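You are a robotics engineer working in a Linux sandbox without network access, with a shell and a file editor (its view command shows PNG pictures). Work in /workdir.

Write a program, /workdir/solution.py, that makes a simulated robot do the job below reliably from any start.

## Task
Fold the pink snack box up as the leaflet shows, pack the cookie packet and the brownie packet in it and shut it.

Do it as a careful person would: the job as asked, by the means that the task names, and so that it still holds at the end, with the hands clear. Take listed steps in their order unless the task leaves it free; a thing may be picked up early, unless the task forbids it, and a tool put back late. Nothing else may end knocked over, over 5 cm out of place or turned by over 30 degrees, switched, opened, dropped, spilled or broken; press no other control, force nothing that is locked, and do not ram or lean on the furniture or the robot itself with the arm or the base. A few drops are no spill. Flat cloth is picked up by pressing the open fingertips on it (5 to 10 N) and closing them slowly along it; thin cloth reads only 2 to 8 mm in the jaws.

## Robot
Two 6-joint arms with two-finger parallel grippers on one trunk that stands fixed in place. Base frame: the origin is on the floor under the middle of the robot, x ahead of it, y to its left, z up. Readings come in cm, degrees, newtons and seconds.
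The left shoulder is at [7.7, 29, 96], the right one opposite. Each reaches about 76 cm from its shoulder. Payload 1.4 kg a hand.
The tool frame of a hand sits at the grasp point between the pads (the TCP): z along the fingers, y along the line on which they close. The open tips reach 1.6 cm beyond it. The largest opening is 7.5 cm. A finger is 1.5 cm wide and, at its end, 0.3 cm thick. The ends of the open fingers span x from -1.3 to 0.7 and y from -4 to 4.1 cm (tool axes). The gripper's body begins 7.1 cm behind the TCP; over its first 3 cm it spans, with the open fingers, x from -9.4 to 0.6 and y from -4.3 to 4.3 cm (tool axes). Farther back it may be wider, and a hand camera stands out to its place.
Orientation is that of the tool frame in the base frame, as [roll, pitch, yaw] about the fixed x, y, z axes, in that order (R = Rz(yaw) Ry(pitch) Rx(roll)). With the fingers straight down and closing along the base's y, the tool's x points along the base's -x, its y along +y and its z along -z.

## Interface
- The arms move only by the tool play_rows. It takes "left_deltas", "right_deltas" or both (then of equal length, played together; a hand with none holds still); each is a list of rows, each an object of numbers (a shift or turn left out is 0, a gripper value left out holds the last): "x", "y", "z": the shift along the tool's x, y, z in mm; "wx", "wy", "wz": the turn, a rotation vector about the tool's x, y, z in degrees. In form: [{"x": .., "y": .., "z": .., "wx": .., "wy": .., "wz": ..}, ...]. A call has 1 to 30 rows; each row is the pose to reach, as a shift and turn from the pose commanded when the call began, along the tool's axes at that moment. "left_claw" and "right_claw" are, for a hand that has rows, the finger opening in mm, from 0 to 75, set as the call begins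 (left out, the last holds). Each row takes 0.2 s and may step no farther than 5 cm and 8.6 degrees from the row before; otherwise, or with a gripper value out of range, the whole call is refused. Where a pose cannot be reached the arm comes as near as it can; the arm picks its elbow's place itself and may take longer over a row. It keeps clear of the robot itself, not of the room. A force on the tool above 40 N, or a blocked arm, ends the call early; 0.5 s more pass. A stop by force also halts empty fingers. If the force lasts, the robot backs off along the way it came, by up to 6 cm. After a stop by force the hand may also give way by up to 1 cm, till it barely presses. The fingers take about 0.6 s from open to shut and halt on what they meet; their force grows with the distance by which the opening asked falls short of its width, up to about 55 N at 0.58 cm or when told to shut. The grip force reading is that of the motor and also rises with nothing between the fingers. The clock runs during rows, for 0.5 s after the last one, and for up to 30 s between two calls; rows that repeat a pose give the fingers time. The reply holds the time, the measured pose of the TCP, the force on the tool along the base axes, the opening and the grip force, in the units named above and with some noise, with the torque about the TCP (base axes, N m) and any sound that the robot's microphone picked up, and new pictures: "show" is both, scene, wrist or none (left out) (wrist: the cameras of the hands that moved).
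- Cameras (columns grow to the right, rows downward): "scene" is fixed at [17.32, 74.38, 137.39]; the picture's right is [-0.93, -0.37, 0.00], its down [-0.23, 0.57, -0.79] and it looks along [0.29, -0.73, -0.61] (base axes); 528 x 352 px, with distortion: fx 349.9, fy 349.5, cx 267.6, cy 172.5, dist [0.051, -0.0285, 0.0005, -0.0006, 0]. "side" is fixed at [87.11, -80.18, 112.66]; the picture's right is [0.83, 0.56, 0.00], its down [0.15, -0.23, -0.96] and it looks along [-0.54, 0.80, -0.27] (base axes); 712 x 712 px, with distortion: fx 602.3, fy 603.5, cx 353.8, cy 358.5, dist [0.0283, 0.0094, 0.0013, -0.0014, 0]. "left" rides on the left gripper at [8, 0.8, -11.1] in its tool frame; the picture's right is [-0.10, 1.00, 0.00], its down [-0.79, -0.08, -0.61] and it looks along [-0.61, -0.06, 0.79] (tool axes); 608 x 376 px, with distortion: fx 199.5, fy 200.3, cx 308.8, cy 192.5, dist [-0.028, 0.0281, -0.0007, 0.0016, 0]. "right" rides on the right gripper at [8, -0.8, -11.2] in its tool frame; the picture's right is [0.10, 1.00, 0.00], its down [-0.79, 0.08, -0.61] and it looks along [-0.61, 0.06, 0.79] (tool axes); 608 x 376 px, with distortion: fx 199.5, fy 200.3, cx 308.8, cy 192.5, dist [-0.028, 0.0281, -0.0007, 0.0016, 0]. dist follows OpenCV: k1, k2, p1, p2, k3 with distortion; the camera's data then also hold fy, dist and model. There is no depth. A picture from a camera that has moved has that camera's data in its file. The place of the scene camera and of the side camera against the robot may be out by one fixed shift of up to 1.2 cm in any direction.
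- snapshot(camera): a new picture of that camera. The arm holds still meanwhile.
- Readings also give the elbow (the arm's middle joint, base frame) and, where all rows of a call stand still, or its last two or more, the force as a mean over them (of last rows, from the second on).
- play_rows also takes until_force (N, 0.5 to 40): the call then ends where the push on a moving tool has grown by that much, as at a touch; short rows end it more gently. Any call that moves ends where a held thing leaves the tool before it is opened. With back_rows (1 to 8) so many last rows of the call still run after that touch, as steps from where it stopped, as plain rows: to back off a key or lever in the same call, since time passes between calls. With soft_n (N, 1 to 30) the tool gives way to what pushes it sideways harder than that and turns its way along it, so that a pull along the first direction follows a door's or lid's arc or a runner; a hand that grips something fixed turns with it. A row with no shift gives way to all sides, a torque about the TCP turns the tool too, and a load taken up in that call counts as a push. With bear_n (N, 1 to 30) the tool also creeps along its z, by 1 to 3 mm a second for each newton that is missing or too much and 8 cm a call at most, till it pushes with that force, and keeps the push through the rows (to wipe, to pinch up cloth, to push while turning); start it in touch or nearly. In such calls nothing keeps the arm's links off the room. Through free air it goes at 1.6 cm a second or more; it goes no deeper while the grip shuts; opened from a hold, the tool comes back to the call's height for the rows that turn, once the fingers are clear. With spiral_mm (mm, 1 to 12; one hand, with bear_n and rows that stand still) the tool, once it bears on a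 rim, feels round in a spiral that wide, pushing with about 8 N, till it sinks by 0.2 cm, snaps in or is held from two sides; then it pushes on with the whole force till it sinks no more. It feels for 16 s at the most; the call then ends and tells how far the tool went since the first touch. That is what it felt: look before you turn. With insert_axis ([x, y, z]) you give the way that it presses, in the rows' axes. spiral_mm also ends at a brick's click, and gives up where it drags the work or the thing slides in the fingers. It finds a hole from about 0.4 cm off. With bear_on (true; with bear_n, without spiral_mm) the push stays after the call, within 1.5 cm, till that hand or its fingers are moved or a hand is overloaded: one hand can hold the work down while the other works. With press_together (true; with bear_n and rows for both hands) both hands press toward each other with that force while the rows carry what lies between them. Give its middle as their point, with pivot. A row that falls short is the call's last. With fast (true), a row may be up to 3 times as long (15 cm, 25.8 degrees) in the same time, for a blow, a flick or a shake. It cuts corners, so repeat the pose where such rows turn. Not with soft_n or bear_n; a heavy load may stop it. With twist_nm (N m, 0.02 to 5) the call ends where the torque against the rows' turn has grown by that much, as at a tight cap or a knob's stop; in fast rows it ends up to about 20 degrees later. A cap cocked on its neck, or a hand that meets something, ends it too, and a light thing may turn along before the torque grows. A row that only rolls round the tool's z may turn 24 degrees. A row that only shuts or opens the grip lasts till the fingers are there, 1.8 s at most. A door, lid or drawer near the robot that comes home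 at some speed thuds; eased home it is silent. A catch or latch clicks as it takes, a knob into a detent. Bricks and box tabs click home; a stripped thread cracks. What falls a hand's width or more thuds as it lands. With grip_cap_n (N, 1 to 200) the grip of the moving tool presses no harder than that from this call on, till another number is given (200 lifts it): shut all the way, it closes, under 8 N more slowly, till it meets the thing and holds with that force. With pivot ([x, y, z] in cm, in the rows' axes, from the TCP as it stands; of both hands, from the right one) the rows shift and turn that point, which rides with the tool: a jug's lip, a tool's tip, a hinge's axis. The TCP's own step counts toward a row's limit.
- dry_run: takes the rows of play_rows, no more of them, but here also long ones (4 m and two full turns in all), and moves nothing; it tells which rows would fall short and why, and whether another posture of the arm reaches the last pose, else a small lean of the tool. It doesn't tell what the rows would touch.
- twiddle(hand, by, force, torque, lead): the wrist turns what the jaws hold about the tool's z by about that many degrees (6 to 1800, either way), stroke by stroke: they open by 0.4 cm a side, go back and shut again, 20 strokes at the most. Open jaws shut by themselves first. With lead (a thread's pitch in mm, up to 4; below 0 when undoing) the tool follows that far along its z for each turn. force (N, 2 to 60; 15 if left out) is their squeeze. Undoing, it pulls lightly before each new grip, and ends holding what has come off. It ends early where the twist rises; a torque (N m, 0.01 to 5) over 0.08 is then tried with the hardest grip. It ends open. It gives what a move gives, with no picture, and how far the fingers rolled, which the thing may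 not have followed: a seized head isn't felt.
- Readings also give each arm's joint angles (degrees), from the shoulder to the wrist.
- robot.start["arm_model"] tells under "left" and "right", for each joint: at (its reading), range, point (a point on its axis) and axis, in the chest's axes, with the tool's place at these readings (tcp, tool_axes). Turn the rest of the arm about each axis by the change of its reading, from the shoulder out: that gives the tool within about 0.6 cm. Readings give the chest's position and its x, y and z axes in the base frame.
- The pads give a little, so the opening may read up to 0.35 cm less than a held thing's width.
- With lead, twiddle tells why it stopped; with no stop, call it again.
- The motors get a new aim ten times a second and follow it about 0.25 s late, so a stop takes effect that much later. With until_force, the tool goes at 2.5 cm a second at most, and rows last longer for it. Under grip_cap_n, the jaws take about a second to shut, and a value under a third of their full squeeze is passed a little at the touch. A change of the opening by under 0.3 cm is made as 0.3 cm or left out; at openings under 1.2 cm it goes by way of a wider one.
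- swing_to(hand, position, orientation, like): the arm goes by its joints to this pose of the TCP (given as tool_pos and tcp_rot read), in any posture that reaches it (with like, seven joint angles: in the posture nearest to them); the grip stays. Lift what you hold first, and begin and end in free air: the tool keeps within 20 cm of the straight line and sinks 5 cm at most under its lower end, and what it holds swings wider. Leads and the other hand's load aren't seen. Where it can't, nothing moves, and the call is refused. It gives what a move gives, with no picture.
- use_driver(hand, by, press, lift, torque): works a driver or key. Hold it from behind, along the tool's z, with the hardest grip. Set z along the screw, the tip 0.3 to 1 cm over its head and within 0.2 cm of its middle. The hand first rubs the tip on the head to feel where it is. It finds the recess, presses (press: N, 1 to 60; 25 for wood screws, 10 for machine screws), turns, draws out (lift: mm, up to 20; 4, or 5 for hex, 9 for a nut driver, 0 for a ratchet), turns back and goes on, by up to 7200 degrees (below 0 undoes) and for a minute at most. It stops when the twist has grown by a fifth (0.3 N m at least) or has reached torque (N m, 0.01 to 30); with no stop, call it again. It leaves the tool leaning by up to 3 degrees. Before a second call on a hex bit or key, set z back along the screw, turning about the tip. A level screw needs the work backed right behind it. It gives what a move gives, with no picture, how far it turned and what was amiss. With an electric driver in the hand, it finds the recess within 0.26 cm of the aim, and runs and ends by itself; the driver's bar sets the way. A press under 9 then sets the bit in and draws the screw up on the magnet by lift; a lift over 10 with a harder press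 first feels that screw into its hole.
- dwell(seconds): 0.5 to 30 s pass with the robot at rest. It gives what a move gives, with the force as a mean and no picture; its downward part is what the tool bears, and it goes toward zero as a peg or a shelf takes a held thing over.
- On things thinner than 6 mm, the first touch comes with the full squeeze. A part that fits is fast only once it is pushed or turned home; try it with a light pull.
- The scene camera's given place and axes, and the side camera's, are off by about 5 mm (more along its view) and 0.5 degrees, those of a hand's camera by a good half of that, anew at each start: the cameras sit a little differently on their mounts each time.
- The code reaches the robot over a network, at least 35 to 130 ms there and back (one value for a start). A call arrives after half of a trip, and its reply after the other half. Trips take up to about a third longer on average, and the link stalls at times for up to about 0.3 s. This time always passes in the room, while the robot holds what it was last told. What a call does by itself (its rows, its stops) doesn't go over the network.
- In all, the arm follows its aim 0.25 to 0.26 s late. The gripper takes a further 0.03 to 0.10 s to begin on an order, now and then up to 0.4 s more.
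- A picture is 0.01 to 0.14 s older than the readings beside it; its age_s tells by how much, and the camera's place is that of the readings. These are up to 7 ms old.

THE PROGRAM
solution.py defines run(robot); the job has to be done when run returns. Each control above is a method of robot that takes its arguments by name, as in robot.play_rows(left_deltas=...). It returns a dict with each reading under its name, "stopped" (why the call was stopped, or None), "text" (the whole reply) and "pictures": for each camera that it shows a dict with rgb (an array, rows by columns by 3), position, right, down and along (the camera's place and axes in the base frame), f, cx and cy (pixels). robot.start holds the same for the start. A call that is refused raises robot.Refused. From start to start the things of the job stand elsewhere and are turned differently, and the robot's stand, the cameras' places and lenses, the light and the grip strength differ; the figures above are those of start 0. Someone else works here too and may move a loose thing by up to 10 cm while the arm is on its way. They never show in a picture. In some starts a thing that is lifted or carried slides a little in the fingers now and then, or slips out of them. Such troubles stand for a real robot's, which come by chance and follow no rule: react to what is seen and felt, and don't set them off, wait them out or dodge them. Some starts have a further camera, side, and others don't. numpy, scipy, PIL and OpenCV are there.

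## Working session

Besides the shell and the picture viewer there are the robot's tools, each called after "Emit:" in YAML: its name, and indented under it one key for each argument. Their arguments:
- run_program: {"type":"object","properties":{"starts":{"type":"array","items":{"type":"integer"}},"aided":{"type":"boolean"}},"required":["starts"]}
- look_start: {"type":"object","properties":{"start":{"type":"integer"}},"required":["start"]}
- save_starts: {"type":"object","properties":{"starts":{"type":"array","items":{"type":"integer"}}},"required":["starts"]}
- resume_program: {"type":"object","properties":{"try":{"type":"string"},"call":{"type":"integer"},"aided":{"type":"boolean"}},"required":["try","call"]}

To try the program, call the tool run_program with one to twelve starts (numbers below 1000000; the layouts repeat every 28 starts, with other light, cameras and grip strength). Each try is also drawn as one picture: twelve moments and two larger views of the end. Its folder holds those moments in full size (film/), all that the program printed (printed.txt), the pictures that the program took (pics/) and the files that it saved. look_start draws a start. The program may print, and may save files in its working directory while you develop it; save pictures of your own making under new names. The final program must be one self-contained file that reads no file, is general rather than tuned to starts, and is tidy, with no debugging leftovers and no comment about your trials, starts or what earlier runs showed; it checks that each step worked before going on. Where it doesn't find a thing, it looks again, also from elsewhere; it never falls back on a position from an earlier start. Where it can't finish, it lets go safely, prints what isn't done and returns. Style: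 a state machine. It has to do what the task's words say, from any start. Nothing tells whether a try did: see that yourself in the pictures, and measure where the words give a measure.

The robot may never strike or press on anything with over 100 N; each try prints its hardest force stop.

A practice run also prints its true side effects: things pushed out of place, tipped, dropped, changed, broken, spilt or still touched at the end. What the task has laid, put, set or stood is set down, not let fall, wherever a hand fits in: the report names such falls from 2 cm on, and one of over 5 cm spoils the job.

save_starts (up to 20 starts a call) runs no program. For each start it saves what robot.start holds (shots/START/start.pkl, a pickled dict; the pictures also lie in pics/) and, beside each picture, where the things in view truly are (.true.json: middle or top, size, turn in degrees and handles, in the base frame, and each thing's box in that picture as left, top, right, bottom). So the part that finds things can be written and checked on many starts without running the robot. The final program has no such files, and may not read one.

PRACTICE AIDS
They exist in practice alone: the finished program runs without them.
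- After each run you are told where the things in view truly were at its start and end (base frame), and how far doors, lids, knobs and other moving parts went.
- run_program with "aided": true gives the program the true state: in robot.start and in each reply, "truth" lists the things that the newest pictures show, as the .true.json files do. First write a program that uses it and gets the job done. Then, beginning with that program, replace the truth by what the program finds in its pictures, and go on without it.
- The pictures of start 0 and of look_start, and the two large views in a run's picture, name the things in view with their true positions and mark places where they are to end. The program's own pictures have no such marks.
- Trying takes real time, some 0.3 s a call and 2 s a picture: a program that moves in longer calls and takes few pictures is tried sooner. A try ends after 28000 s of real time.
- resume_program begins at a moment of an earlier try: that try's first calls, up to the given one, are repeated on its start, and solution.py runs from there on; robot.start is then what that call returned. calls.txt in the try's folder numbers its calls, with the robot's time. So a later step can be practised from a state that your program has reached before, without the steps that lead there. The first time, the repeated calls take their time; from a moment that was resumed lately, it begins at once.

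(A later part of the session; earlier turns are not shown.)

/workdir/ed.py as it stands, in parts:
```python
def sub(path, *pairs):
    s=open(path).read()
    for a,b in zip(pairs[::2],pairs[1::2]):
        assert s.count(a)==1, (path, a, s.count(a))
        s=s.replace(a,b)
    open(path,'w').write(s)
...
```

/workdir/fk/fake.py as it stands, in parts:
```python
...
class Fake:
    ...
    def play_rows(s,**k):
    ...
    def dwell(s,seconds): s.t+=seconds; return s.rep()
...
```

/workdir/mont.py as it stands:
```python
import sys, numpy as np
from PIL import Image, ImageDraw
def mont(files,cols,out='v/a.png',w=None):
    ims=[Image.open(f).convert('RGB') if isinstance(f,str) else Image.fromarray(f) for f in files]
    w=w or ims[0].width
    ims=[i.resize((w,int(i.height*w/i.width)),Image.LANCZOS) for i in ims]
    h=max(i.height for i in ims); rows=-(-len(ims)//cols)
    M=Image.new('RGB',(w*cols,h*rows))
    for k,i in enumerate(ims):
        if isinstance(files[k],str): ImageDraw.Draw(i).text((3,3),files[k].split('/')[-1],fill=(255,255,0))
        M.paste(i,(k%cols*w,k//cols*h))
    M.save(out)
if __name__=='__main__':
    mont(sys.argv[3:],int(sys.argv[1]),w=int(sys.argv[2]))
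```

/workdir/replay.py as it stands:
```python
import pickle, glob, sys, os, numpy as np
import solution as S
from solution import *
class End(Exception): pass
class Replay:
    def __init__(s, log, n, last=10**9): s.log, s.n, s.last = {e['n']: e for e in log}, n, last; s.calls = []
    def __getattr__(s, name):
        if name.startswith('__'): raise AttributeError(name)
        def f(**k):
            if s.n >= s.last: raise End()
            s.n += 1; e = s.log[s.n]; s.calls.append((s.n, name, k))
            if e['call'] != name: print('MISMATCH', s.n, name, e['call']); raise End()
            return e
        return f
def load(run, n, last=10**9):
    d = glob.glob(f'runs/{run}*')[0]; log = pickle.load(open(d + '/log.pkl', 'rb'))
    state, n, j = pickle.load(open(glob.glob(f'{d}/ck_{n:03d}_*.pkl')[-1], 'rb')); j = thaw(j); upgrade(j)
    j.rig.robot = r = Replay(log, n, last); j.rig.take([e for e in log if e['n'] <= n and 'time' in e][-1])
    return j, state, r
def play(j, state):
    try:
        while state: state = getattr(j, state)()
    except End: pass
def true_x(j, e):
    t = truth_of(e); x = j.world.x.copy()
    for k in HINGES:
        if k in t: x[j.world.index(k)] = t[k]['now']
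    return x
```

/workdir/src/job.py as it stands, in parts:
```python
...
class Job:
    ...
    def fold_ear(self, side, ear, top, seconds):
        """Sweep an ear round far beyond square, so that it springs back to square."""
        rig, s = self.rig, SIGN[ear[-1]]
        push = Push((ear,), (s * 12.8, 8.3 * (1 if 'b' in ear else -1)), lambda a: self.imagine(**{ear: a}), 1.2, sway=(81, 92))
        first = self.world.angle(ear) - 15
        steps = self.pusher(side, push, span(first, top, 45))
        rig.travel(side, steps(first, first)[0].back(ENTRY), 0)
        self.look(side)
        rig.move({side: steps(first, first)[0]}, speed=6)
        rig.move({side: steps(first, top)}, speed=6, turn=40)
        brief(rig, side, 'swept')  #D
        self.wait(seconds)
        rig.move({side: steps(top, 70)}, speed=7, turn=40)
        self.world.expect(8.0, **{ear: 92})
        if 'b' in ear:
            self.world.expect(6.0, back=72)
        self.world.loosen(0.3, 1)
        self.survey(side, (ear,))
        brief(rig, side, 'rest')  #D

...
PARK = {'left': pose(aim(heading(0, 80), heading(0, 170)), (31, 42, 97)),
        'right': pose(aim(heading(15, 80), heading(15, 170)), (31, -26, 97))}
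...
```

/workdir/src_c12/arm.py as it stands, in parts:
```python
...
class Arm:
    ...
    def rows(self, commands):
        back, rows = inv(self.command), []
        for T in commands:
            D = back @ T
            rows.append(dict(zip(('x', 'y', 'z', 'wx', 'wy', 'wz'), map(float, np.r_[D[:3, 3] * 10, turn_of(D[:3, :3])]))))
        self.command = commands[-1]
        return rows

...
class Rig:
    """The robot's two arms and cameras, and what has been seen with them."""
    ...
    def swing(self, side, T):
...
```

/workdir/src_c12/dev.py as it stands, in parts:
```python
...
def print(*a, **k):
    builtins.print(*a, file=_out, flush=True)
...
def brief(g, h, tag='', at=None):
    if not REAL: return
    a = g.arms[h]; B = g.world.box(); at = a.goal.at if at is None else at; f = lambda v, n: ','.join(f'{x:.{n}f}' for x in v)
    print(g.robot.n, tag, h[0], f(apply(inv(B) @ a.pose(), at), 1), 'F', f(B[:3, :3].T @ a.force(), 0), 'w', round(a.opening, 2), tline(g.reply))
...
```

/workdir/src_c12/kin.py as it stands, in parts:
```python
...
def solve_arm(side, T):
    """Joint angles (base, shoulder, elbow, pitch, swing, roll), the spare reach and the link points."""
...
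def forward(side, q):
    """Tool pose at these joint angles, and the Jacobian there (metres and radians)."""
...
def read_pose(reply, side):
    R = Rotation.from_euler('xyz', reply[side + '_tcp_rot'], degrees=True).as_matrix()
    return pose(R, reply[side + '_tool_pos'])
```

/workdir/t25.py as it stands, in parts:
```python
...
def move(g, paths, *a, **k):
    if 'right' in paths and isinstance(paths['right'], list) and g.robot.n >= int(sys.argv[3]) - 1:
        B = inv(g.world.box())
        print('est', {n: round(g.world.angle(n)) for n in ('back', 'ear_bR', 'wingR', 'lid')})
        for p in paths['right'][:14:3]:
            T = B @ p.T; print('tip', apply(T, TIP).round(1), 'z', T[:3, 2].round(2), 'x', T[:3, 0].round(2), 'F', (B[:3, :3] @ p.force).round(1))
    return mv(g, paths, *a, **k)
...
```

```bash
cd /workdir; python3 - <<'EOF'
import pickle
L=pickle.load(open('runs/035_start31/log.pkl','rb'))
e=[e for e in L if e['n']==139][0]
print([t for t in e['truth'] if 'right back ear' in t['name']]); print(e['text'][:900])
EOF
ls runs/035_start31 | grep -v 'jpg\|ck_'; sed -n 136,142p runs/035_start31/calls.txt; for s in 34 28 36; do echo "--- $s"; sed -n '/-> place_box/,$p' runs/035_start$s/out.txt | grep -v 'carried\|roll\|round\|shut' | cut -c1-190 | head -32; done
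```

```text
[{'name': 'pink snack box right back ear', 'centre': [43.8, -4.2, 78.7], 'handles': [[43.0, -6.2, 78.3]], 'moves': 'turns', 'axis': [-0.14, 0.04, -0.99], 'pivot': [44.7, -1.6, 78.8], 'now': 2.3, 'shut_open': [90.0, 0.0]}]
time: 409.7
left_tool_pos: [35.97, 13.34, 79.85]
left_tcp_rot: [172.0, 43.0, 64.4]
left_contact_force: [0.1, 0.0, 7.9]
left_wrist_torque: [0.09, -0.11, -0.03]
left_gripper_width: 0.25
left_grip_force: 55.5
left_joint angles: [15.1, 26.8, 0.0, 120.1, 32.0, 46.5, -96.9]
left_elbow: [19.38, 26.4, 119.61]
right_tool_pos: [42.81, 2.21, 79.74]
right_tcp_rot: [113.9, 0.1, 115.3]
right_contact_force: [-0.9, -0.3, 3.5]
right_wrist_torque: [-0.08, 0.03, 0.01]
right_gripper_width: 0.0
right_grip_force: 38.2
right_joint angles: [41.1, 46.3, 0.0, 135.4, -66.9, 104.5, 96.4]
right_elbow: [21.88, -16.1, 114.2]
right joints allow a turn about the tool's z of: [20.0, -220.0]
chest position: [0.01, -0.02, 95.98]
chest axes: [[1.0, 0.0, 0.0001], [0.0, 1.0, 0.0], [-0.0001, 0.0, 1.0]]
calls.txt
film
film.png
log.pkl
map31.png
out.txt
pics
printed.txt
solution.py
136 402.8 s play_rows
137 402.9 s snapshot
138 405.2 s play_rows
139 409.7 s play_rows
140 414.3 s dwell
141 416.8 s play_rows
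142 418.8 s play_rows
--- 34
== 211 t558 c206 -> place_box F=89 efR=90 ebR=90 oR=90 tR=84 iR=96 wR=1 efL=90 ebL=90 oL=90 tL=82 iL=98 co=42.3,-5.9,77.6,-44 br=48.8,-11.4,77.6,-40 box=38.2,14.7,-94,t2,z76.4
way [ 39.  15. -93.] -> [ 38.  14. -84.] 4.1 1.7
216 look  l 0.86 n116 d 0.5,0.2,0.7  
220 look  l 0.94 n157 d 0.5,0.3,0.4  
== 221 t572 c207 -> take_snack F=89 B=90 tuck=-1 efR=90 tR=84 efL=90 ebL=90 oL=90 tL=82 iL=97 wL=-1 co=42.3,-5.9,77.6,-44 br=48.8,-11.4,77.6,-40 box=37.4,13.8,-85
224 spot cookie r 0.80 [ 0. -0. -0.] 2
226 spot cookie r 0.66 [-0.2 -0.5 -0. ] -4
229 down r 20.9,2.4,1.8 F -1,0,-1 w 7.5 
230 grip r 21.0,2.3,1.7 F -0,-0,-0 w 5.28 co=42.5,-6.0,77.6,-44
== 231 t588 c208 -> put_snack F=89 B=90 tuck=-1 efR=90 ebR=90 oR=90 tR=84 iR=96 wR=1 wL=-1 co=42.5,-6.0,84.8,-44 br=48.8,-11.4,77.6,-40 box=37.4,13.8,-85
233 look  r 0.94 n159 d 0.2,0.4,0.0  
233 spot cookie r 0.74 [-0.6  0.3  0.3] -5
slid 0.14999999999999147
237 set r 3.2,0.2,1.9 F -0,1,-1 w 5.28 co=39.5,10.9,77.6,-76,t9 box=38.2,13.5,-80
241 look  r 0.82 n140 d 0.1,0.5,1.3  
241 spot cookie r 0.85 [ 0.2  0.6 -0.1] 1
== 242 t608 c211 -> take_snack F=89 B=90 tuck=-1 efR=90 ebR=90 oR=90 tR=84 iR=96 wR=1 tL=82 iL=97 co=39.5,10.8,77.3,-76 br=48.8,-11.4,77.6,-40 box=38.2,13.5,-80
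 plan plan_snack l cost 86.0 worst 2/4 84.5 strain 84.5 ball 0 gap 7.6 table [-38  76  14  81  60  87]
244 spot brownie r 0.67 [ 0.2 -0.1 -0. ] -2
246 spot brownie r 0.03 [-0.8 -1.1 -0. ] 4
== 249 t619 c214 -> take_snack F=89 B=90 tuck=-1 wR=1 efL=90 ebL=90 oL=90 tL=82 iL=97 wL=-1 co=39.5,10.8,77.3,-76 br=48.8,-11.4,77.6,-40 box=38.2,13.5,-80
 plan plan_snack l cost 113.0 worst 2/4 111.5 strain 111.5 ball 0 gap 7.5 table [-39  76  14  81  60  87]
251 spot brownie r 0.68 [ 0.2 -0.  -0. ] -2
253 spot brownie r 0.11 [-1.2 -1.5 -0. ] 4
== 256 t628 c215 -> take_snack F=89 B=90 tuck=-1 wR=1 efL=90 ebL=90 oL=90 tL=82 iL=97 wL=-1 co=39.5,10.8,77.3,-76 br=48.8,-11.4,77.6,-40 box=38.2,13.5,-80
 plan plan_snack l cost 113.0 worst 2/4 111.5 strain 111.5 ball 0 gap 7.5 table [-39  76  14  81  60  87]
258 spot brownie r 0.67 [ 0.2 -0.  -0. ] -2
260 spot brownie r 0.05 [-3.5 -3.6 -0. ] -8
== 263 t637 c217 -> take_snack F=89 B=90 tuck=-1 wR=1 efL=90 ebL=90 oL=90 tL=82 iL=97 wL=-1 co=39.5,10.8,77.3,-76 br=48.8,-11.4,77.6,-40 box=38.2,13.5,-80
 plan plan_snack l cost 113.0 worst 2/4 111.5 strain 111.5 ball 0 gap 7.5 table [-39  76  14  81  60  87]
265 spot brownie r 0.69 [ 0.2 -0.  -0. ] -2
267 spot brownie r 0.09 [-1.4 -1.8 -0. ] 4
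--- 28
== 223 t580 c200 -> place_box F=89 efR=90 ebR=90 oR=90 tR=83 iR=96 wR=5 efL=90 ebL=90 oL=90 tL=83 iL=98 co=48.1,-19.8,77.6,12 br=56.7,-17.9,77.6,12 box=37.0,6.6,-97,t1,z76.3
way [ 39.   7. -95.] -> [ 41.   5. -88.] 1.3 0.3
228 look  l 0.83 n117 d 1.5,0.1,0.7  
232 look  l 0.91 n158 d 1.4,0.2,0.4  
== 233 t594 c202 -> take_snack F=89 B=89 tuck=-1 efR=90 tR=83 efL=90 ebL=90 oL=90 tL=82 iL=97 co=48.1,-19.8,77.6,12 br=56.7,-17.9,77.6,12 box=39.1,4.8,-90
 plan plan_snack l cost 7.0 worst 0/4 5.3 strain 0.0 ball 71 gap -0.4 outerR [-47  69  49  20  74  28]
236 spot cookie r 0.83 [ 1.6 -0.1 -0.4] 0
238 spot cookie r 0.78 [ 1.8 -0.2 -0.4] 3
241 down r 25.1,9.2,1.7 F 0,-0,0 w 7.49 
242 grip r 25.1,9.2,1.5 F 0,-0,1 w 5.2 co=48.3,-19.7,77.6,13
== 243 t612 c203 -> put_snack F=89 B=89 tuck=-1 efR=90 ebR=90 oR=90 tR=83 iR=96 wR=5 co=48.2,-19.7,84.7,13 br=56.7,-17.9,77.6,12 box=39.1,4.8,-90
245 look  r 0.90 n160 d 1.3,0.2,0.5  
245 spot cookie r 0.83 [ 1.1  0.2 -0.4] 2
slid 0.14999999999999858
250 set r 3.3,0.1,1.8 F 0,-0,-0 w 5.2 co=39.6,1.6,77.8,-91,t8
254 look  r 0.82 n128 d 1.2,0.3,1.2  
254 spot cookie r 0.78 [ 1.3  0.7 -0.4] -5
== 255 t638 c209 -> take_snack F=89 B=89 tuck=-1 efR=90 ebR=90 oR=90 tR=83 iR=96 wR=5 tL=82 iL=97 co=39.6,1.4,77.3,-91 br=56.7,-17.9,77.6,12 box=39.1,4.8,-90
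 plan plan_snack l cost 119.7 worst 2/4 118.1 strain 118.1 ball 0 gap 8.1 table [-40  79  14  46  69  34]
257 spot brownie r 0.74 [ 1.9 -0.1 -0.4] 6
259 spot brownie r 0.59 [ 1.6 -1.1 -0.4] 0
264 down r 24.4,17.6,1.9 F -0,0,-1 w 7.5 br=56.7,-18.0,77.6,12
265 grip r 24.4,17.5,1.7 F -0,0,-0 w 5.18 br=56.5,-17.9,77.6,11
== 266 t659 c213 -> put_snack B=89 tuck=-1 efR=90 ebR=90 oR=90 tR=83 iR=96 wR=5 co=39.6,1.4,77.3,-91 br=56.6,-17.9,83.4,11 box=39.1,4.8,-90
268 look  r 0.97 n149 d 1.4,0.2,0.4  
268 spot brownie r 0.70 [ 0.5  0.2 -0.2] 2
slid 0.29999999999999716
273 set r -3.3,-0.0,2.0 F -0,0,-1 w 5.17 co=39.7,1.5,77.3,-92 br=40.3,8.1,77.8,-91,t18 box=39.2,4.8,-91
277 look  r 0.76 n90 d 1.3,0.2,1.3  
277 spot brownie r 0.84 [ 1.6  0.4 -0.5] 0
277 spot cookie r 0.85 [ 1.4  0.6 -0.5] 2
== 278 t689 c223 -> take_snack F=89 B=89 tuck=-1 efR=90 ebR=90 oR=90 tR=83 iR=96 wR=5 tL=82 iL=97 co=39.7,1.5,77.3,-92 br=40.2,8.4,77.3,-90 box=39.2,4.8,-91
--- 36
== 254 t715 c267 -> place_box F=89 efR=90 ebR=90 oR=90 tR=82 iR=97 wR=1 efL=90 ebL=90 oL=90 tL=81 iL=99 co=46.7,-12.0,77.6,-6 br=55.5,-13.0,77.6,-6 box=43.6,7.6,-97,t1,z76.3
way [ 43.   8. -95.] -> [ 42.   8. -88.] 2.1 0.6
259 look  l 0.93 n114 d -0.6,0.4,1.3  
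263 look  l 0.87 n153 d -0.7,0.5,1.0  
== 264 t729 c270 -> take_snack F=89 B=90 lid=1 tuck=-1 efR=90 tR=82 efL=90 ebL=90 oL=90 tL=81 iL=98 co=46.7,-12.0,77.6,-6 br=55.5,-13.0,77.6,-6 box=42.6,7.3,-90
 plan plan_snack l cost 11.9 worst 2/4 10.4 strain 0.0 ball 71 gap -1.3 lid [-43  58  48  51  69  57]
267 spot cookie r 0.84 [-0.6  0.6 -0.2] 0
269 spot cookie r 0.78 [-0.5  0.4 -0.2] 3
272 down r 19.5,3.6,1.5 F 0,1,0 w 7.5 
273 grip r 19.6,3.7,1.3 F 1,-0,1 w 5.24 co=46.4,-11.9,77.7,-6 br=55.4,-13.0,77.6,-6
== 274 t746 c271 -> put_snack F=89 B=90 lid=1 tuck=-1 efR=90 ebR=90 oR=90 tR=82 iR=97 wR=1 tL=81 co=46.5,-11.9,85.1,-6 br=55.4,-13.0,77.6,-6 box=42.6,7.3,-90
276 look  r 0.87 n175 d -0.5,0.6,0.5  
276 spot cookie r 0.86 [-0.5  0.7 -0.4] 3
slid 0.6000000000000014
280 set r 3.6,-0.5,1.6 F -0,0,0 w 5.24 co=42.7,3.7,77.8,-92,t10
284 look  r 0.81 n131 d -0.8,0.8,1.1  
284 spot cookie r 0.63 [-0.6  1.2 -0.2] 8
== 285 t766 c274 -> take_snack F=89 B=90 lid=1 tuck=-1 efR=90 ebR=90 oR=90 tR=82 iR=97 wR=1 tL=81 iL=98 co=42.7,3.5,77.3,-92 br=55.4,-13.0,77.6,-6 box=42.6,7.3,-90
 plan plan_snack l cost 54.9 worst 2/4 53.3 strain 53.3 ball 0 gap 7.6 table [-34  78  14  62  53  62]
287 spot brownie r 0.69 [-0.4  0.6 -0.2] 0
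289 spot brownie r 0.34 [-0.5  0.  -0.2] 6
294 down r 21.6,12.4,1.5 F -0,0,0 w 7.5 
295 grip r 21.5,12.4,1.2 F 0,-0,1 w 5.39 br=55.0,-12.9,77.6,-7
== 296 t784 c276 -> put_snack F=89 B=90 lid=1 tuck=-1 efR=90 ebR=90 oR=90 tR=82 iR=97 wR=1 co=42.7,3.5,77.3,-92 br=55.1,-12.9,84.5,-7 box=42.6,7.3,-90
298 look  r 0.94 n159 d -0.7,0.9,1.9  
298 spot brownie r 0.70 [-1.3  1.2 -0.4] 7
slid 0.7499999999999929
303 set r -3.2,-0.6,1.6 F 0,-0,0 w 5.39 co=42.9,3.6,77.3,-94 br=43.6,10.5,77.8,-97,t9 box=42.9,7.5,-92
307 look  r 0.74 n113 d -0.5,0.7,0.8  
307 spot brownie r 0.84 [-0.6  0.8 -0.2] -2
307 spot cookie r 0.72 [-0.5  1.1 -0.2] 4
== 308 t810 c283 -> take_snack F=89 B=90 lid=1 tuck=-1 efR=90 ebR=90 oR=90 tR=82 iR=97 wR=1 tL=81 iL=98 co=42.9,3.6,77.3,-94 br=43.6,10.6,77.3,-97 box=42.9,7.5,-92
```

```bash
cd /workdir; python3 mont.py 2 608 runs/035_start34/s244_brownie.jpg runs/035_start34/s246_brownie.jpg runs/035_start36/s289_brownie.jpg runs/035_start28/s259_brownie.jpg; for s in 28 36; do echo "--- $s"; sed -n '/-> fold_wings/,$p' runs/035_start$s/out.txt | grep -v ' roll \|round' | cut -c1-200 | head -44; done
```

```text
--- 28
== 278 t689 c223 -> fold_wings F=89 B=89 tuck=-1 efR=90 ebR=90 oR=90 tR=83 iR=96 wR=5 tL=82 iL=97 co=39.7,1.5,77.3,-92 br=40.2,8.4,77.3,-90 box=39.2,4.8,-91
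281 look  l 0.66 n99 d 1.1,0.3,-0.6 lid=7/0 wL=-3/-0 
285 shut l -11.3,5.7,14.2 F -0,0,0 w 0.22 B=90 lid=5 wL=-4 co=39.7,1.5,77.4,-93 br=40.3,8.4,77.4,-91 box=39.2,4.9,-91
286 look  l 0.77 n97 d 1.2,-0.0,-0.8 wR=-2/5 wL=-1/-4 
288 look  r 0.80 n110 d 1.4,-0.0,0.9  
291 shut r 11.4,5.1,14.2 F -0,0,-0 w 0.22 lid=5 wR=7 co=39.8,1.4,77.4,-92 br=40.4,8.3,77.4,-91 box=39.3,4.8,-91
292 look  r 0.83 n114 d 1.3,0.1,0.3 wR=2/7 
{'wingL': 136, 'wingR': 130}
293   >> left hand out of reach, approached as far as the arm can: row 19 (row 19: the arm would meet the other arm; short by 0.3 cm and 3.0 degrees)
293 carried l -5.5,2.7,14.2 F 0,-0,0 w 0.22 wR=47 wL=124 co=40.0,1.2,77.4,-93 br=40.7,8.1,77.4,-91 box=39.7,4.5,-92
293 carried r 10.4,2.7,14.1 F 0,-0,0 w 0.22 
294   >> right hand out of reach, approached as far as the arm can: row 13 (row 13: the arm would meet the other arm; short by 0.4 cm and 7.0 degrees)
294 carried l -10.8,3.6,14.3 F -0,-0,0 w 0.22 lid=4 wR=125 wL=35 co=39.6,1.4,77.4,-93 br=40.3,8.2,77.4,-92 box=39.4,4.7,-92
294 carried r 5.4,2.1,14.2 F -0,0,-0 w 0.22 
295 carried l -8.8,1.7,14.3 F 0,6,-4 w 0.22 wR=74 wL=67 co=39.2,1.0,77.4,-92 br=39.8,7.9,77.4,-90 box=39.1,4.3,-91
295 carried r 9.3,1.6,14.1 F -1,-0,-0 w 0.22 
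== 297 t738 c237 -> crease_wings lid=1 tuck=-1 efR=90 oR=90 tR=83 iR=96 wR=64 efL=90 oL=90 tL=82 iL=97 wL=63 co=39.2,1.2,77.3,-92 br=39.8,8.0,77.3,-91 box=39.1,4.5,-91
{'left': Roll(flap='wingL', place=19.0, tilt=-20, camera=1, lean=0), 'right': Roll(flap='wingR', place=19.0, tilt=-20, camera=-1, lean=0)}
303 look  l+r 0.90 n209 d 1.7,0.1,0.1 wL=67/63 
311 shut l -5.4,5.9,13.0 F 3,0,-0 w 0.65 lid=3 wR=172 wL=172 co=40.5,2.1,77.3,-92 br=40.8,8.9,77.3,-88 box=40.5,5.3,-89
311 shut r 5.6,6.6,13.2 F -4,-0,-1 w 0.38 
316 unrolled r 11.8,2.9,14.1 F -1,-0,-1 w 4.52 lid=2 wR=98 co=39.9,1.3,77.3,-92 br=40.4,8.1,77.3,-89 box=40.0,4.5,-90
== 316 t770 c242 -> fold_tuck B=90 lid=2 tuck=-1 ebR=90 oR=90 tR=83 wR=98 ebL=90 oL=90 tL=82 iL=97 wL=172 co=39.9,1.3,77.3,-92 br=40.4,8.1,77.3,-89 box=40.0,4.5,-90
tuck [[-0.41 -0.91  0.  ]
 [ 0.   27.25  0.13]] 15 -15
317 carried l -6.1,4.3,13.5 F 2,3,0 w 0.64 B=91 lid=8 co=39.5,1.3,77.4,-92 br=39.9,8.1,77.4,-88 box=39.6,4.5,-89
319 look  r 0.75 n65 d 1.3,0.0,-1.1 lid=13/9 wR=101/98 wL=176/172 
325 shut r 0.1,3.5,20.6 F -0,-0,1 w 0.22 co=39.5,1.2,77.4,-92
326 look  r 0.91 n69 d 1.4,0.2,0.1 lid=13/9 wL=176/172 
327 carried l -6.0,8.7,13.4 F 0,-2,1 w 0.64 B=90 lid=-5 tuck=105 co=40.1,1.5,78.3,-92,t9 br=40.5,8.4,78.2,-88,t9 box=40.0,4.8,-89,t9,z77.1
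327 carried r 0.2,6.7,16.9 F 1,-3,1 w 0.22 
329 carried l -6.5,5.5,13.6 F 2,1,-0 w 0.64 lid=6 tuck=64 co=40.3,1.9,77.4,-91 br=40.6,8.7,77.4,-87 box=40.3,5.1,-89
329 carried r -0.2,2.3,18.6 F 1,-2,1 w 0.22 
335 unrolled l -11.7,2.3,13.6 F -1,-1,1 w 4.58 lid=1 tuck=57 wL=108 co=41.2,7.0,77.6,-86,t2 br=41.0,13.9,77.6,-82,t2 box=41.1,10.3,-83,t2,z76.4
337 look  l 0.76 n100 d 1.1,0.2,-0.2 lid=7/3 tuck=68/57 
== 338 t812 c253 -> lower_lid F=90 B=91 lid=3 tuck=57 tR=83 wR=98 efL=90 ebL=90 oL=90 tL=82 iL=97 wL=104 co=36.7,7.8,77.3,-86 br=36.5,14.8,77.3,-83 box=36.3,11.4,-86
route left lack 0.05
339 STOP stopped in row 7 (left hand): the held thing left the tool; the commanded pose is now the measured one
342 look  l 0.08 n99 d 9.1,-7.7,73.8 lid=7/35 tuck=68/56 wL=104/172 
SETBACK lower_lid the box is not as it should be
== 343 t829 c263 -> take_stock F=90 B=91 lid=36 tuck=56 tR=83 wR=98 efL=90 ebL=90 oL=90 tL=82 iL=97 wL=172 co=24.3,18.6,77.3,-157,t2 br=30.8,20.1,77.5,-149,t2 box=28.3,19.1,-161,t2,z76.2
347 STOP stopped in row 3 (left hand): the held thing left the tool; the commanded pose is now the measured one
355 look  s 0.00 n14 d 10.3,-35.7,87.8 lid=7/10 tuck=68/56 wR=95/98 wL=95/172 
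357 look  r 0.00 n0 d 10.1,-35.8,88.8 lid=7/10 tuck=68/56 wR=95/98 wL=95/172 
--- 36
== 308 t810 c284 -> fold_wings F=89 B=90 lid=1 tuck=-1 efR=90 ebR=90 oR=90 tR=82 iR=97 wR=1 tL=81 iL=98 co=42.9,3.6,77.3,-94 br=43.6,10.6,77.3,-97 box=42.9,7.5,-92
311 look  l 0.80 n122 d -0.6,0.7,0.8  
315 shut l -11.3,6.1,14.2 F -0,-0,0 w 0.22 lid=0 wL=2 co=43.0,3.7,77.3,-94 box=43.0,7.5,-93
316 look  l 0.80 n114 d -0.7,0.6,1.2 wL=-2/2 
318 look  r 0.76 n91 d -0.7,0.6,1.0 wL=-2/2 
321 shut r 11.4,6.0,14.1 F -0,-0,0 w 0.22 lid=1 wR=3 wL=3 co=43.0,3.7,77.4,-95 br=43.8,10.7,77.4,-98 box=43.1,7.5,-93
322 look  r 0.82 n103 d -0.7,0.9,0.3 wL=-2/3 
{'wingL': 136, 'wingR': 124}
323   >> left hand out of reach, approached as far as the arm can: row 20 (row 20: the arm would meet the other arm; short by 0.6 cm and 9.0 degrees)
323 carried l -5.1,3.9,14.2 F -0,0,-0 w 0.22 wR=36 wL=135 co=43.1,4.3,77.4,-98 br=44.2,11.2,77.4,-102 box=43.4,8.1,-97
323 carried r 10.6,3.4,14.2 F 0,-0,0 w 0.19 
324 carried l -10.5,3.7,14.4 F 2,0,-1 w 0.22 lid=0 wR=119 wL=42 co=43.1,4.0,77.4,-95 br=43.9,10.9,77.4,-98 box=43.3,7.8,-94
324 carried r 5.6,2.8,14.3 F 0,-0,-0 w 0.19 
325 carried l -8.4,2.4,14.5 F 1,4,-2 w 0.22 wR=68 wL=77 co=42.8,3.8,77.4,-95 br=43.6,10.8,77.4,-99 box=43.0,7.6,-94
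325 carried r 9.4,2.5,14.3 F -1,1,-0 w 0.19 
== 327 t849 c288 -> crease_wings tuck=-1 efR=90 oR=90 tR=82 iR=97 wR=60 efL=90 oL=90 tL=81 iL=98 wL=69 co=42.8,3.8,77.3,-95 br=43.6,10.8,77.3,-99 box=43.0,7.7,-94
{'left': Roll(flap='wingL', place=19.0, tilt=-29, camera=1, lean=0), 'right': Roll(flap='wingR', place=19.0, tilt=-20, camera=-1, lean=0)}
333 look  l+r 0.90 n183 d -0.8,0.8,1.8 wR=65/60 
340 shut l -4.7,6.0,13.0 F 1,1,-0 w 0.62 wL=172 co=42.5,3.8,77.4,-100 br=43.9,10.9,77.4,-101 box=43.3,7.4,-96
340 shut r 5.2,7.3,13.2 F -1,-2,-0 w 0.0 
SETBACK crease_wings a wing has not been squeezed
== 341 t873 c291 -> take_stock B=90 lid=1 tuck=-1 ebR=90 tR=82 iR=97 wR=60 ebL=90 oL=90 tL=81 iL=98 wL=172 co=42.6,3.8,77.4,-100 br=43.9,10.8,77.4,-101 box=43.3,7.4,-96
349 look  s 0.67 n83 d -0.7,0.8,1.1 lid=4 wR=69/59 wL=97/100 
351 look  r 0.81 n154 d -0.7,0.7,1.1 lid=5/2 wR=57/59 
354 look  l 0.97 n158 d -0.7,0.6,1.7 tuck=-6/-0 
stock {'front': 89, 'back': 88, 'lid': 6, 'tuck': -6, 'ear_fR': 90, 'ear_bR': 90, 'outerR': 89, 'topR': 84, 'innerR': 96, 'wingR': 58, 'ear_fL': 90, 'ear_bL': 90, 'outerL': 90, 'topL': 84, 'innerL': 9
== 355 t912 c304 -> crease_wings efR=90 ebR=90 oR=90 tR=82 iR=97 wR=59 efL=90 oL=90 tL=81 iL=98 wL=100 co=41.6,4.4,77.3,-108 br=43.9,11.2,77.3,-109 box=42.9,7.8,-105
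{'left': Roll(flap='wingL', place=17.5, tilt=-38, camera=1, lean=0), 'right': Roll(flap='wingR', place=19.0, tilt=-20, camera=-1, lean=0)}
359 look  l+r 0.89 n219 d -0.7,0.8,1.3 tuck=-3/-0 
365 shut l -4.9,6.0,11.7 F 1,-0,-1 w 0.84 lid=2 wR=60 wL=172 co=42.8,7.3,77.3,-110 br=45.3,14.1,77.3,-110 box=44.3,10.6,-107
365 shut r 4.8,6.4,13.0 F 0,-1,0 w 0.0 
SETBACK crease_wings a wing has not been squeezed
== 366 t931 c305 -> take_stock B=90 lid=2 ebR=90 oR=90 tR=82 iR=97 wR=60 ebL=90 tL=81 iL=98 wL=172 co=42.8,7.3,77.3,-110 br=45.3,14.1,77.3,-110 box=44.3,10.6,-107
372   >> heard: thud, thud, thud
374 look  s 0.00 n0 d 14.0,-26.4,-81.7 lid=6 tuck=-3 wR=95 wL=95 
376 look  r 0.00 n1 d 14.0,-26.4,-81.7 lid=6 tuck=-3 wR=95 wL=95 
379 look  l 0.00 n0 d 14.0,-26.4,-81.7 lid=6 tuck=-3 wR=95 wL=95 
stock {'front': 89, 'back': 88, 'lid': 6, 'ear_fR': 90, 'ear_bR': 90, 'outerR': 89, 'topR': 84, 'innerR': 96, 'wingR': 95, 'ear_fL': 90, 'ear_bL': 90, 'outerL': 90, 'topL': 84, 'innerL': 96, 'wingL': 
== 380 t996 c346 -> crease_wings co=32.2,33.5,1.3,-23 br=24.4,36.2,1.3,-16 box=28.2,35.0,-22
{'left': Roll(flap='wingL', place=17.5, tilt=-47, camera=1, lean=0), 'right': Roll(flap='wingR', place=19.0, tilt=-20, camera=-1, lean=0)}
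384 look  l+r 0.00 n40 d 14.0,-26.4,-81.7 lid=6 tuck=-3 wR=95 wL=95 
SETBACK crease_wings the box is not as it should be
== 385 t1026 c369 -> take_stock co=32.2,33.5,1.3,-23 br=24.4,36.2,1.3,-16 box=28.2,35.0,-22
389 look  s 0.00 n0 d 14.0,-26.4,-81.7 lid=6 tuck=-3 wR=95 wL=95 
```

View /workdir/v/a.png

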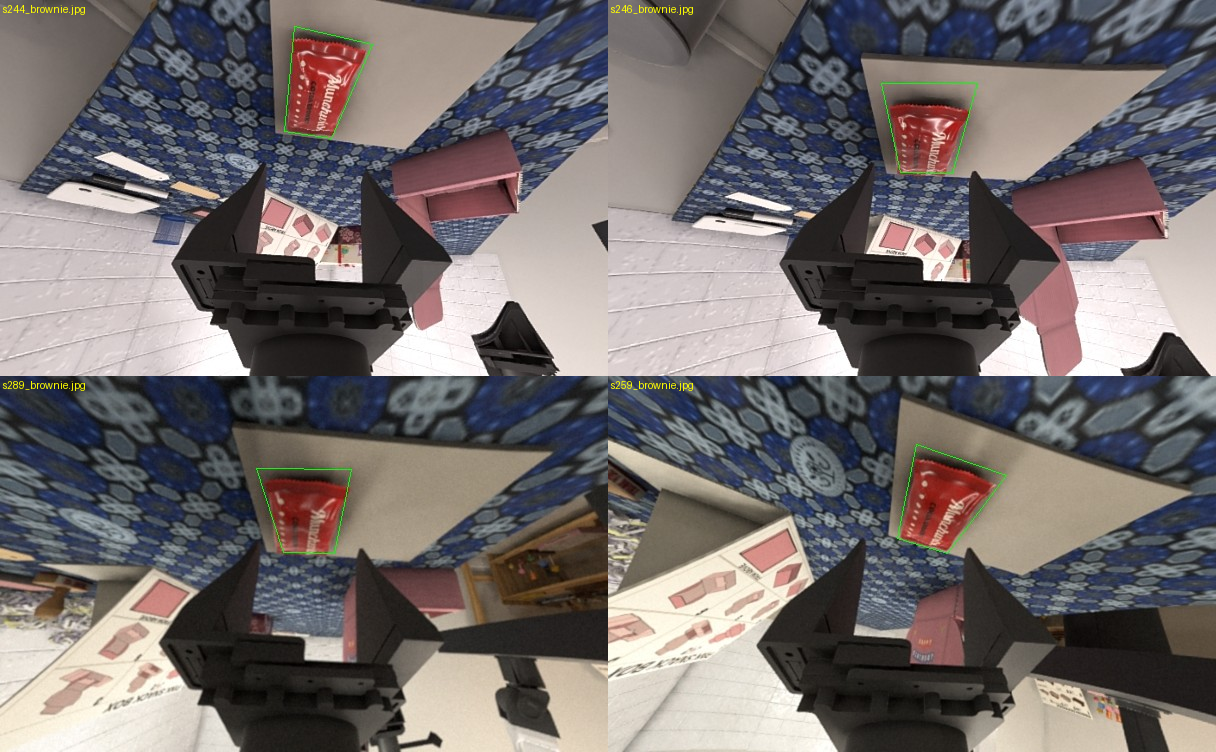

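```bash
cd /workdir; cat ed.py; cat mk.sh
python3 - <<'EOF'
from ed import *
sub(J, """        rig.move({side: steps(first, top)}, speed=6, turn=40)
        brief(rig, side, 'swept')  #D
""", """        for a in range(int(first), 70, 9):  #X
            rig.move({side: steps(a, a + 9)}, speed=6, turn=40); brief(rig, side, f'a{a + 9}')  #X
        rig.move({side: steps(a + 9, top)}, speed=6, turn=40)
        brief(rig, side, 'swept'); raise KeyError  #X
""")
EOF
./mk.sh
```

```text
def sub(path, *pairs):
    s=open(path).read()
    for a,b in zip(pairs[::2],pairs[1::2]):
        assert s.count(a)==1, (path, a, s.count(a))
        s=s.replace(a,b)
    open(path,'w').write(s)
def cut(path, a, b, new):
    s=open(path).read(); assert s.count(a)==1,(a,s.count(a)); i=s.index(a); j=s.index(b,i) if b else len(s); open(path,'w').write(s[:i]+new+s[j:])
J,A,V,M,D='src/job.py','src/arm.py','src/see.py','src/model.py','src/dev.py'
#!/bin/bash
# mk.sh [STOP_AT [RESUME_AS]] ; extra experiment file in $X
cat src/kin.py src/model.py src/see.py src/arm.py src/job.py src/devv.py src/dev.py $X > solution.py
[ -n "$1" ] && echo "STOP_AT = '$1'" >> solution.py
[ -n "$2" ] && echo "RESUME_AS = '$2'" >> solution.py
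python3 -m py_compile solution.py
```

Emit:
resume_program:
  try: "035_start31"
  call: 135
  aided: true

```text
start 31: the program ran to its end; ended at 423 s after 16 calls; force stops 0; side effects: snack box front is still touched; snack box right back ear is still touched; picture: runs/036_start31/film.png
truly, at the start (base frame, cm): pink snack box middle [39.9, 12.2, 76.1], turned -77.0 degrees; cookie packet middle [43.6, -22.0, 77.6], turned 174.0 degrees; pink snack box inside top [40.3, 12.3, 76.3], turned -77.0 degrees; brownie packet middle [34.8, -21.1, 77.6], turned 174.0 degrees; pink snack box front wall middle [31.3, 10.2, 76.1], turned to 0.0 degrees (shut 90.0, open 0.0); pink snack box left front ear middle [28.9, 21.2, 76.1], turned to -0.0 degrees (shut 90.0, open 0.0); pink snack box left outer wall middle [37.3, 23.4, 76.1], turned to 0.0 degrees (shut 90.0, open 0.0); pink snack box right front ear middle [33.9, -0.7, 76.1], turned to -0.0 degrees (shut 90.0, open 0.0); pink snack box left wall top middle [36.6, 26.3, 76.1], turned to 0.0 degrees (shut 90.0, open 0.0); pink snack box right outer wall middle [42.4, 1.0, 76.1], turned to 0.0 degrees (shut 90.0, open 0.0); pink snack box left inner wall middle [36.0, 29.1, 76.1], turned to 0.0 degrees (shut 90.0, open 0.0); pink snack box back wall middle [48.5, 14.1, 76.1], turned to -0.0 degrees (shut 90.0, open 0.0); pink snack box right wall top middle [43.1, -2.0, 76.1], turned to 0.0 degrees (shut 90.0, open 0.0); pink snack box left back ear middle [45.8, 25.0, 76.1], turned to 0.0 degrees (shut 90.0, open 0.0); pink snack box right inner wall middle [43.7, -4.8, 76.1], turned to 0.0 degrees (shut 90.0, open 0.0); pink snack box right back ear middle [50.8, 3.2, 76.1],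 turned to 0.0 degrees (shut 90.0, open 0.0)
truly, at the end (base frame, cm): pink snack box middle [40.9, 8.4, 76.1], turned -107.0 degrees; cookie packet middle [43.6, -22.0, 77.6], turned 174.0 degrees; pink snack box inside top [41.3, 8.3, 76.3], turned -107.0 degrees; brownie packet middle [34.8, -21.1, 77.6], turned 174.0 degrees; pink snack box right back ear middle [44.5, 1.0, 78.9], turned to 154.7 degrees (shut 90.0, open 0.0); pink snack box front wall middle [35.0, 10.2, 78.8], turned to 88.8 degrees (shut 90.0, open 0.0); pink snack box left front ear middle [39.9, 17.4, 78.7], turned to 93.9 degrees (shut 90.0, open 0.0); pink snack box back wall middle [47.3, 6.5, 78.8], turned to 77.6 degrees (shut 90.0, open 0.0); pink snack box right outer wall middle [37.6, -2.6, 76.2], turned to 0.0 degrees (shut 90.0, open 0.0); pink snack box right wall top middle [36.7, -5.5, 76.2], turned to -0.0 degrees (shut 90.0, open 0.0); pink snack box left outer wall middle [44.2, 19.4, 76.2], turned to 0.1 degrees (shut 90.0, open 0.0); pink snack box right lid wing middle [46.3, -3.3, 87.4], turned to 1.2 degrees (shut 90.0, open 0.0); pink snack box lid middle [49.1, 6.0, 87.2], turned to 0.3 degrees (shut 90.0, open 0.0); pink snack box right front ear middle [31.7, -0.5, 78.7], turned to 0.1 degrees (shut 90.0, open 0.0); pink snack box left back ear middle [47.2, 15.4, 79.2], turned to 89.6 degrees (shut 90.0, open 0.0); pink snack box left wall top middle [45.1, 22.3, 76.2], turned to -0.5 degrees (shut 90.0, open 0.0)
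truly, parts that move: pink snack box front wall turns from 90 (shut) to 0 (open) degrees: 0 at the start, -3 to 89.2 on the way, 88.8 at the end; pink snack box left front ear turns from 90 (shut) to 0 (open) degrees: -0 at the start, -0 to 161.7 on the way, 93.9 at the end; pink snack box left outer wall turns from 90 (shut) to 0 (open) degrees: 0 at the start, -0.1 to 1.2 on the way, 0.1 at the end; pink snack box right front ear turns from 90 (shut) to 0 (open) degrees: -0 at the start, -0 to 0.2 on the way, 0.1 at the end; pink snack box left wall top turns from 90 (shut) to 0 (open) degrees: 0 at the start, -0.6 to 0.2 on the way, -0.5 at the end; pink snack box right outer wall turns from 90 (shut) to 0 (open) degrees: 0 at the start, 0 to 1.1 on the way, 0 at the end; pink snack box left inner wall turns from 90 (shut) to 0 (open) degrees: 0 at the start, 0 to 0.7 on the way, 0.4 at the end; pink snack box back wall turns from 90 (shut) to 0 (open) degrees: -0 at the start, -0.1 to 152.9 on the way, 77.6 at the end
```

```bash
cd /workdir; cat last.sh; d=$(ls -dt runs/* | head -1); echo $d; cut -c1-170 $d/out.txt | head -22
```

```text
#!/bin/bash
ls -dt /workdir/runs/* | head -1
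runs/036_start31
resume /workdir/runs/035_start31/ck_135_fold_ears.key 0.04
137 look  r 0.95 n130 d -1.1,0.8,1.7  
139 a-26 r 12.1,9.0,1.7 F -1,0,-1 w 0.0 F=89 B=80 ebR=-16 wR=1 efL=94 ebL=90 co=43.6,-22.0,77.6,174 br=34.8,-21.1,77.6,174 box=40.9,8.4,-107
140 a-17 r 12.5,8.4,1.7 F -1,0,-1 w 0.0 ebR=-9
141 a-8 r 12.9,7.6,1.8 F -1,0,-1 w 0.0 B=81 ebR=0
142 a1 r 13.0,6.7,2.0 F -1,0,-1 w 0.0 ebR=9
143 a10 r 13.3,5.9,2.0 F -1,0,-1 w 0.0 B=82 ebR=17
144 a19 r 13.2,5.2,2.1 F -1,0,-1 w 0.0 ebR=24
145 a28 r 13.0,4.6,2.3 F -1,0,-1 w 0.0 ebR=31
146 a37 r 12.7,4.0,2.4 F -1,-0,-0 w 0.0 B=83 ebR=40
147 a46 r 12.3,3.4,2.4 F -1,0,-1 w 0.0 ebR=48
148 a55 r 11.7,2.9,2.6 F -2,0,-1 w 0.0 B=84 ebR=56
149 a64 r 11.2,2.4,2.5 F -1,1,-0 w 0.0 B=85 ebR=63
150 a73 r 10.6,2.2,2.6 F -2,1,-1 w 0.0 ebR=70
151 swept r 4.6,4.7,2.5 F 1,-0,1 w 0.0 B=78 ebR=155
Traceback (most recent call last):
  File "solution.py", line 2599, in run
    try: state = getattr(job, state)()
                 ~~~~~~~~~~~~~~~~~~~^^
  File "solution.py", line 1905, in fold_ears
    self.fold_ear(side, ear, 158, 4)
    ~~~~~~~~~~~~~^^^^^^^^^^^^^^^^^^^
```

```bash
cd /workdir; cat > e9.py <<'EOF'
def run(robot):
    g = Rig(robot); a = g.arms['right']; g.swing('right', PARK['right']); q0 = solve_arm('right', a.command)[0]
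    def go(qs, **k):
        r = robot.play_rows(right_deltas=a.rows([forward('right', q)[0] for q in qs]), **k); return solve_arm('right', read_pose(r, 'right'))[0], r['time']
    for j, rate in ((0, 5), (1, -5), (2, -5), (3, -8), (4, 8), (5, 8), (3, -4), (4, 4)):
        for sgn in (1, -1):
            e = np.eye(6)[j] * rate; qs = [q0 + e * (k if sgn > 0 else 3 - k) for k in range(1, 4)]
            q1, t1 = go(qs); r = robot.dwell(seconds=1.0); q2 = solve_arm('right', read_pose(r, 'right'))[0]
            print(j, sgn * rate * 5, 'late', ((q2 - q1)[j] / (sgn * rate * 5)).round(4), 'left', (qs[-1] - q2)[j].round(2), round(r['time'] - t1, 2))
EOF
X=e9.py ./mk.sh
```

```text
(no output)
```

Emit:
run_program:
  starts: [31]
  aided: true

```text
start 31: the program ran to its end; ended at 48 s after 33 calls; force stops 0; side effects: none; picture: runs/037_start31/film.png
truly, at the start (base frame, cm): pink snack box middle [39.9, 12.2, 76.1], turned -77.0 degrees; cookie packet middle [43.6, -22.0, 77.6], turned 174.0 degrees; pink snack box inside top [40.3, 12.3, 76.3], turned -77.0 degrees; brownie packet middle [34.8, -21.1, 77.6], turned 174.0 degrees; pink snack box front wall middle [31.3, 10.2, 76.1], turned to 0.0 degrees (shut 90.0, open 0.0); pink snack box left front ear middle [28.9, 21.2, 76.1], turned to -0.0 degrees (shut 90.0, open 0.0); pink snack box left outer wall middle [37.3, 23.4, 76.1], turned to 0.0 degrees (shut 90.0, open 0.0); pink snack box right front ear middle [33.9, -0.7, 76.1], turned to -0.0 degrees (shut 90.0, open 0.0); pink snack box left wall top middle [36.6, 26.3, 76.1], turned to 0.0 degrees (shut 90.0, open 0.0); pink snack box right outer wall middle [42.4, 1.0, 76.1], turned to 0.0 degrees (shut 90.0, open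 0.0); pink snack box left inner wall middle [36.0, 29.1, 76.1], turned to 0.0 degrees (shut 90.0, open 0.0); pink snack box back wall middle [48.5, 14.1, 76.1], turned to -0.0 degrees (shut 90.0, open 0.0); pink snack box right wall top middle [43.1, -2.0, 76.1], turned to 0.0 degrees (shut 90.0, open 0.0); pink snack box left back ear middle [45.8, 25.0, 76.1], turned to 0.0 degrees (shut 90.0, open 0.0); pink snack box right inner wall middle [43.7, -4.8, 76.1], turned to 0.0 degrees (shut 90.0, open 0.0); pink snack box right back ear middle [50.8, 3.2, 76.1], turned to 0.0 degrees (shut 90.0, open 0.0)
truly, at the end (base frame, cm): pink snack box middle [39.9, 12.2, 76.1], turned -77.0 degrees; cookie packet middle [43.6, -22.0, 77.6], turned 174.0 degrees; pink snack box inside top [40.3, 12.3, 76.3], turned -77.0 degrees; brownie packet middle [34.8, -21.1, 77.6], turned 174.0 degrees; pink snack box front wall middle [31.3, 10.2, 76.1], turned to 0.0 degrees (shut 90.0, open 0.0); pink snack box left front ear middle [28.9, 21.2, 76.1], turned to -0.0 degrees (shut 90.0, open 0.0); snack board middle [39.2, -21.5, 76.3], turned 174.0 degrees; pink snack box left outer wall middle [37.3, 23.4, 76.1], turned to 0.0 degrees (shut 90.0, open 0.0); pink snack box right front ear middle [33.9, -0.7, 76.1], turned to -0.0 degrees (shut 90.0, open 0.0); pink snack box left wall top middle [36.6, 26.3, 76.1], turned to 0.0 degrees (shut 90.0, open 0.0); pink snack box right outer wall middle [42.4, 1.0, 76.1], turned to 0.0 degrees (shut 90.0, open 0.0); pink snack box left inner wall middle [36.0, 29.1, 76.1], turned to 0.0 degrees (shut 90.0, open 0.0); pink snack box back wall middle [48.5, 14.1, 76.1], turned to -0.0 degrees (shut 90.0, open 0.0); pink snack box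 right wall top middle [43.1, -2.0, 76.1], turned to 0.0 degrees (shut 90.0, open 0.0); pink snack box left back ear middle [45.8, 25.0, 76.1], turned to 0.0 degrees (shut 90.0, open 0.0); pink snack box right inner wall middle [43.7, -4.8, 76.1], turned to 0.0 degrees (shut 90.0, open 0.0)
truly, parts that move: pink snack box front wall turns from 90 (shut) to 0 (open) degrees: 0 at the start, 0 to 0 on the way, 0 at the end; pink snack box left front ear turns from 90 (shut) to 0 (open) degrees: -0 at the start, -0 to -0 on the way, -0 at the end; pink snack box left outer wall turns from 90 (shut) to 0 (open) degrees: 0 at the start, 0 to 0 on the way, 0 at the end; pink snack box right front ear turns from 90 (shut) to 0 (open) degrees: -0 at the start, -0 to -0 on the way, -0 at the end; pink snack box left wall top turns from 90 (shut) to 0 (open) degrees: 0 at the start, 0 to 0 on the way, 0 at the end; pink snack box right outer wall turns from 90 (shut) to 0 (open) degrees: 0 at the start, 0 to 0 on the way, 0 at the end; pink snack box left inner wall turns from 90 (shut) to 0 (open) degrees: 0 at the start, 0 to 0 on the way, 0 at the end; pink snack box back wall turns from 90 (shut) to 0 (open) degrees: -0 at the start, -0 to -0 on the way, -0 at the end
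```

```bash
cd /workdir; d=$(ls -dt runs/* | head -1); echo $d; cut -c1-170 $d/out.txt | head -22
```

```text
runs/037_start31
0 25 late 0.0017 left 0.12 1.6
0 -25 late 0.0028 left -0.15 1.6
1 -25 late -0.0 left -0.31 1.6
1 25 late -0.0011 left 0.37 1.7
2 -25 late 0.0027 left -0.54 1.6
2 25 late 0.002 left 0.82 1.7
3 -40 late 0.0327 left -1.17 1.6
3 40 late 0.0078 left 0.3 1.7
4 40 late 0.0423 left 0.79 1.6
4 -40 late 0.0327 left -0.71 1.6
5 40 late 0.0435 left 0.52 1.6
5 -40 late 0.0429 left -0.6 1.7
3 -20 late 0.0475 left -0.76 1.6
3 20 late 0.0281 left 0.81 1.7
4 20 late 0.0299 left 0.76 1.6
4 -20 late 0.0301 left -0.6 1.7
```

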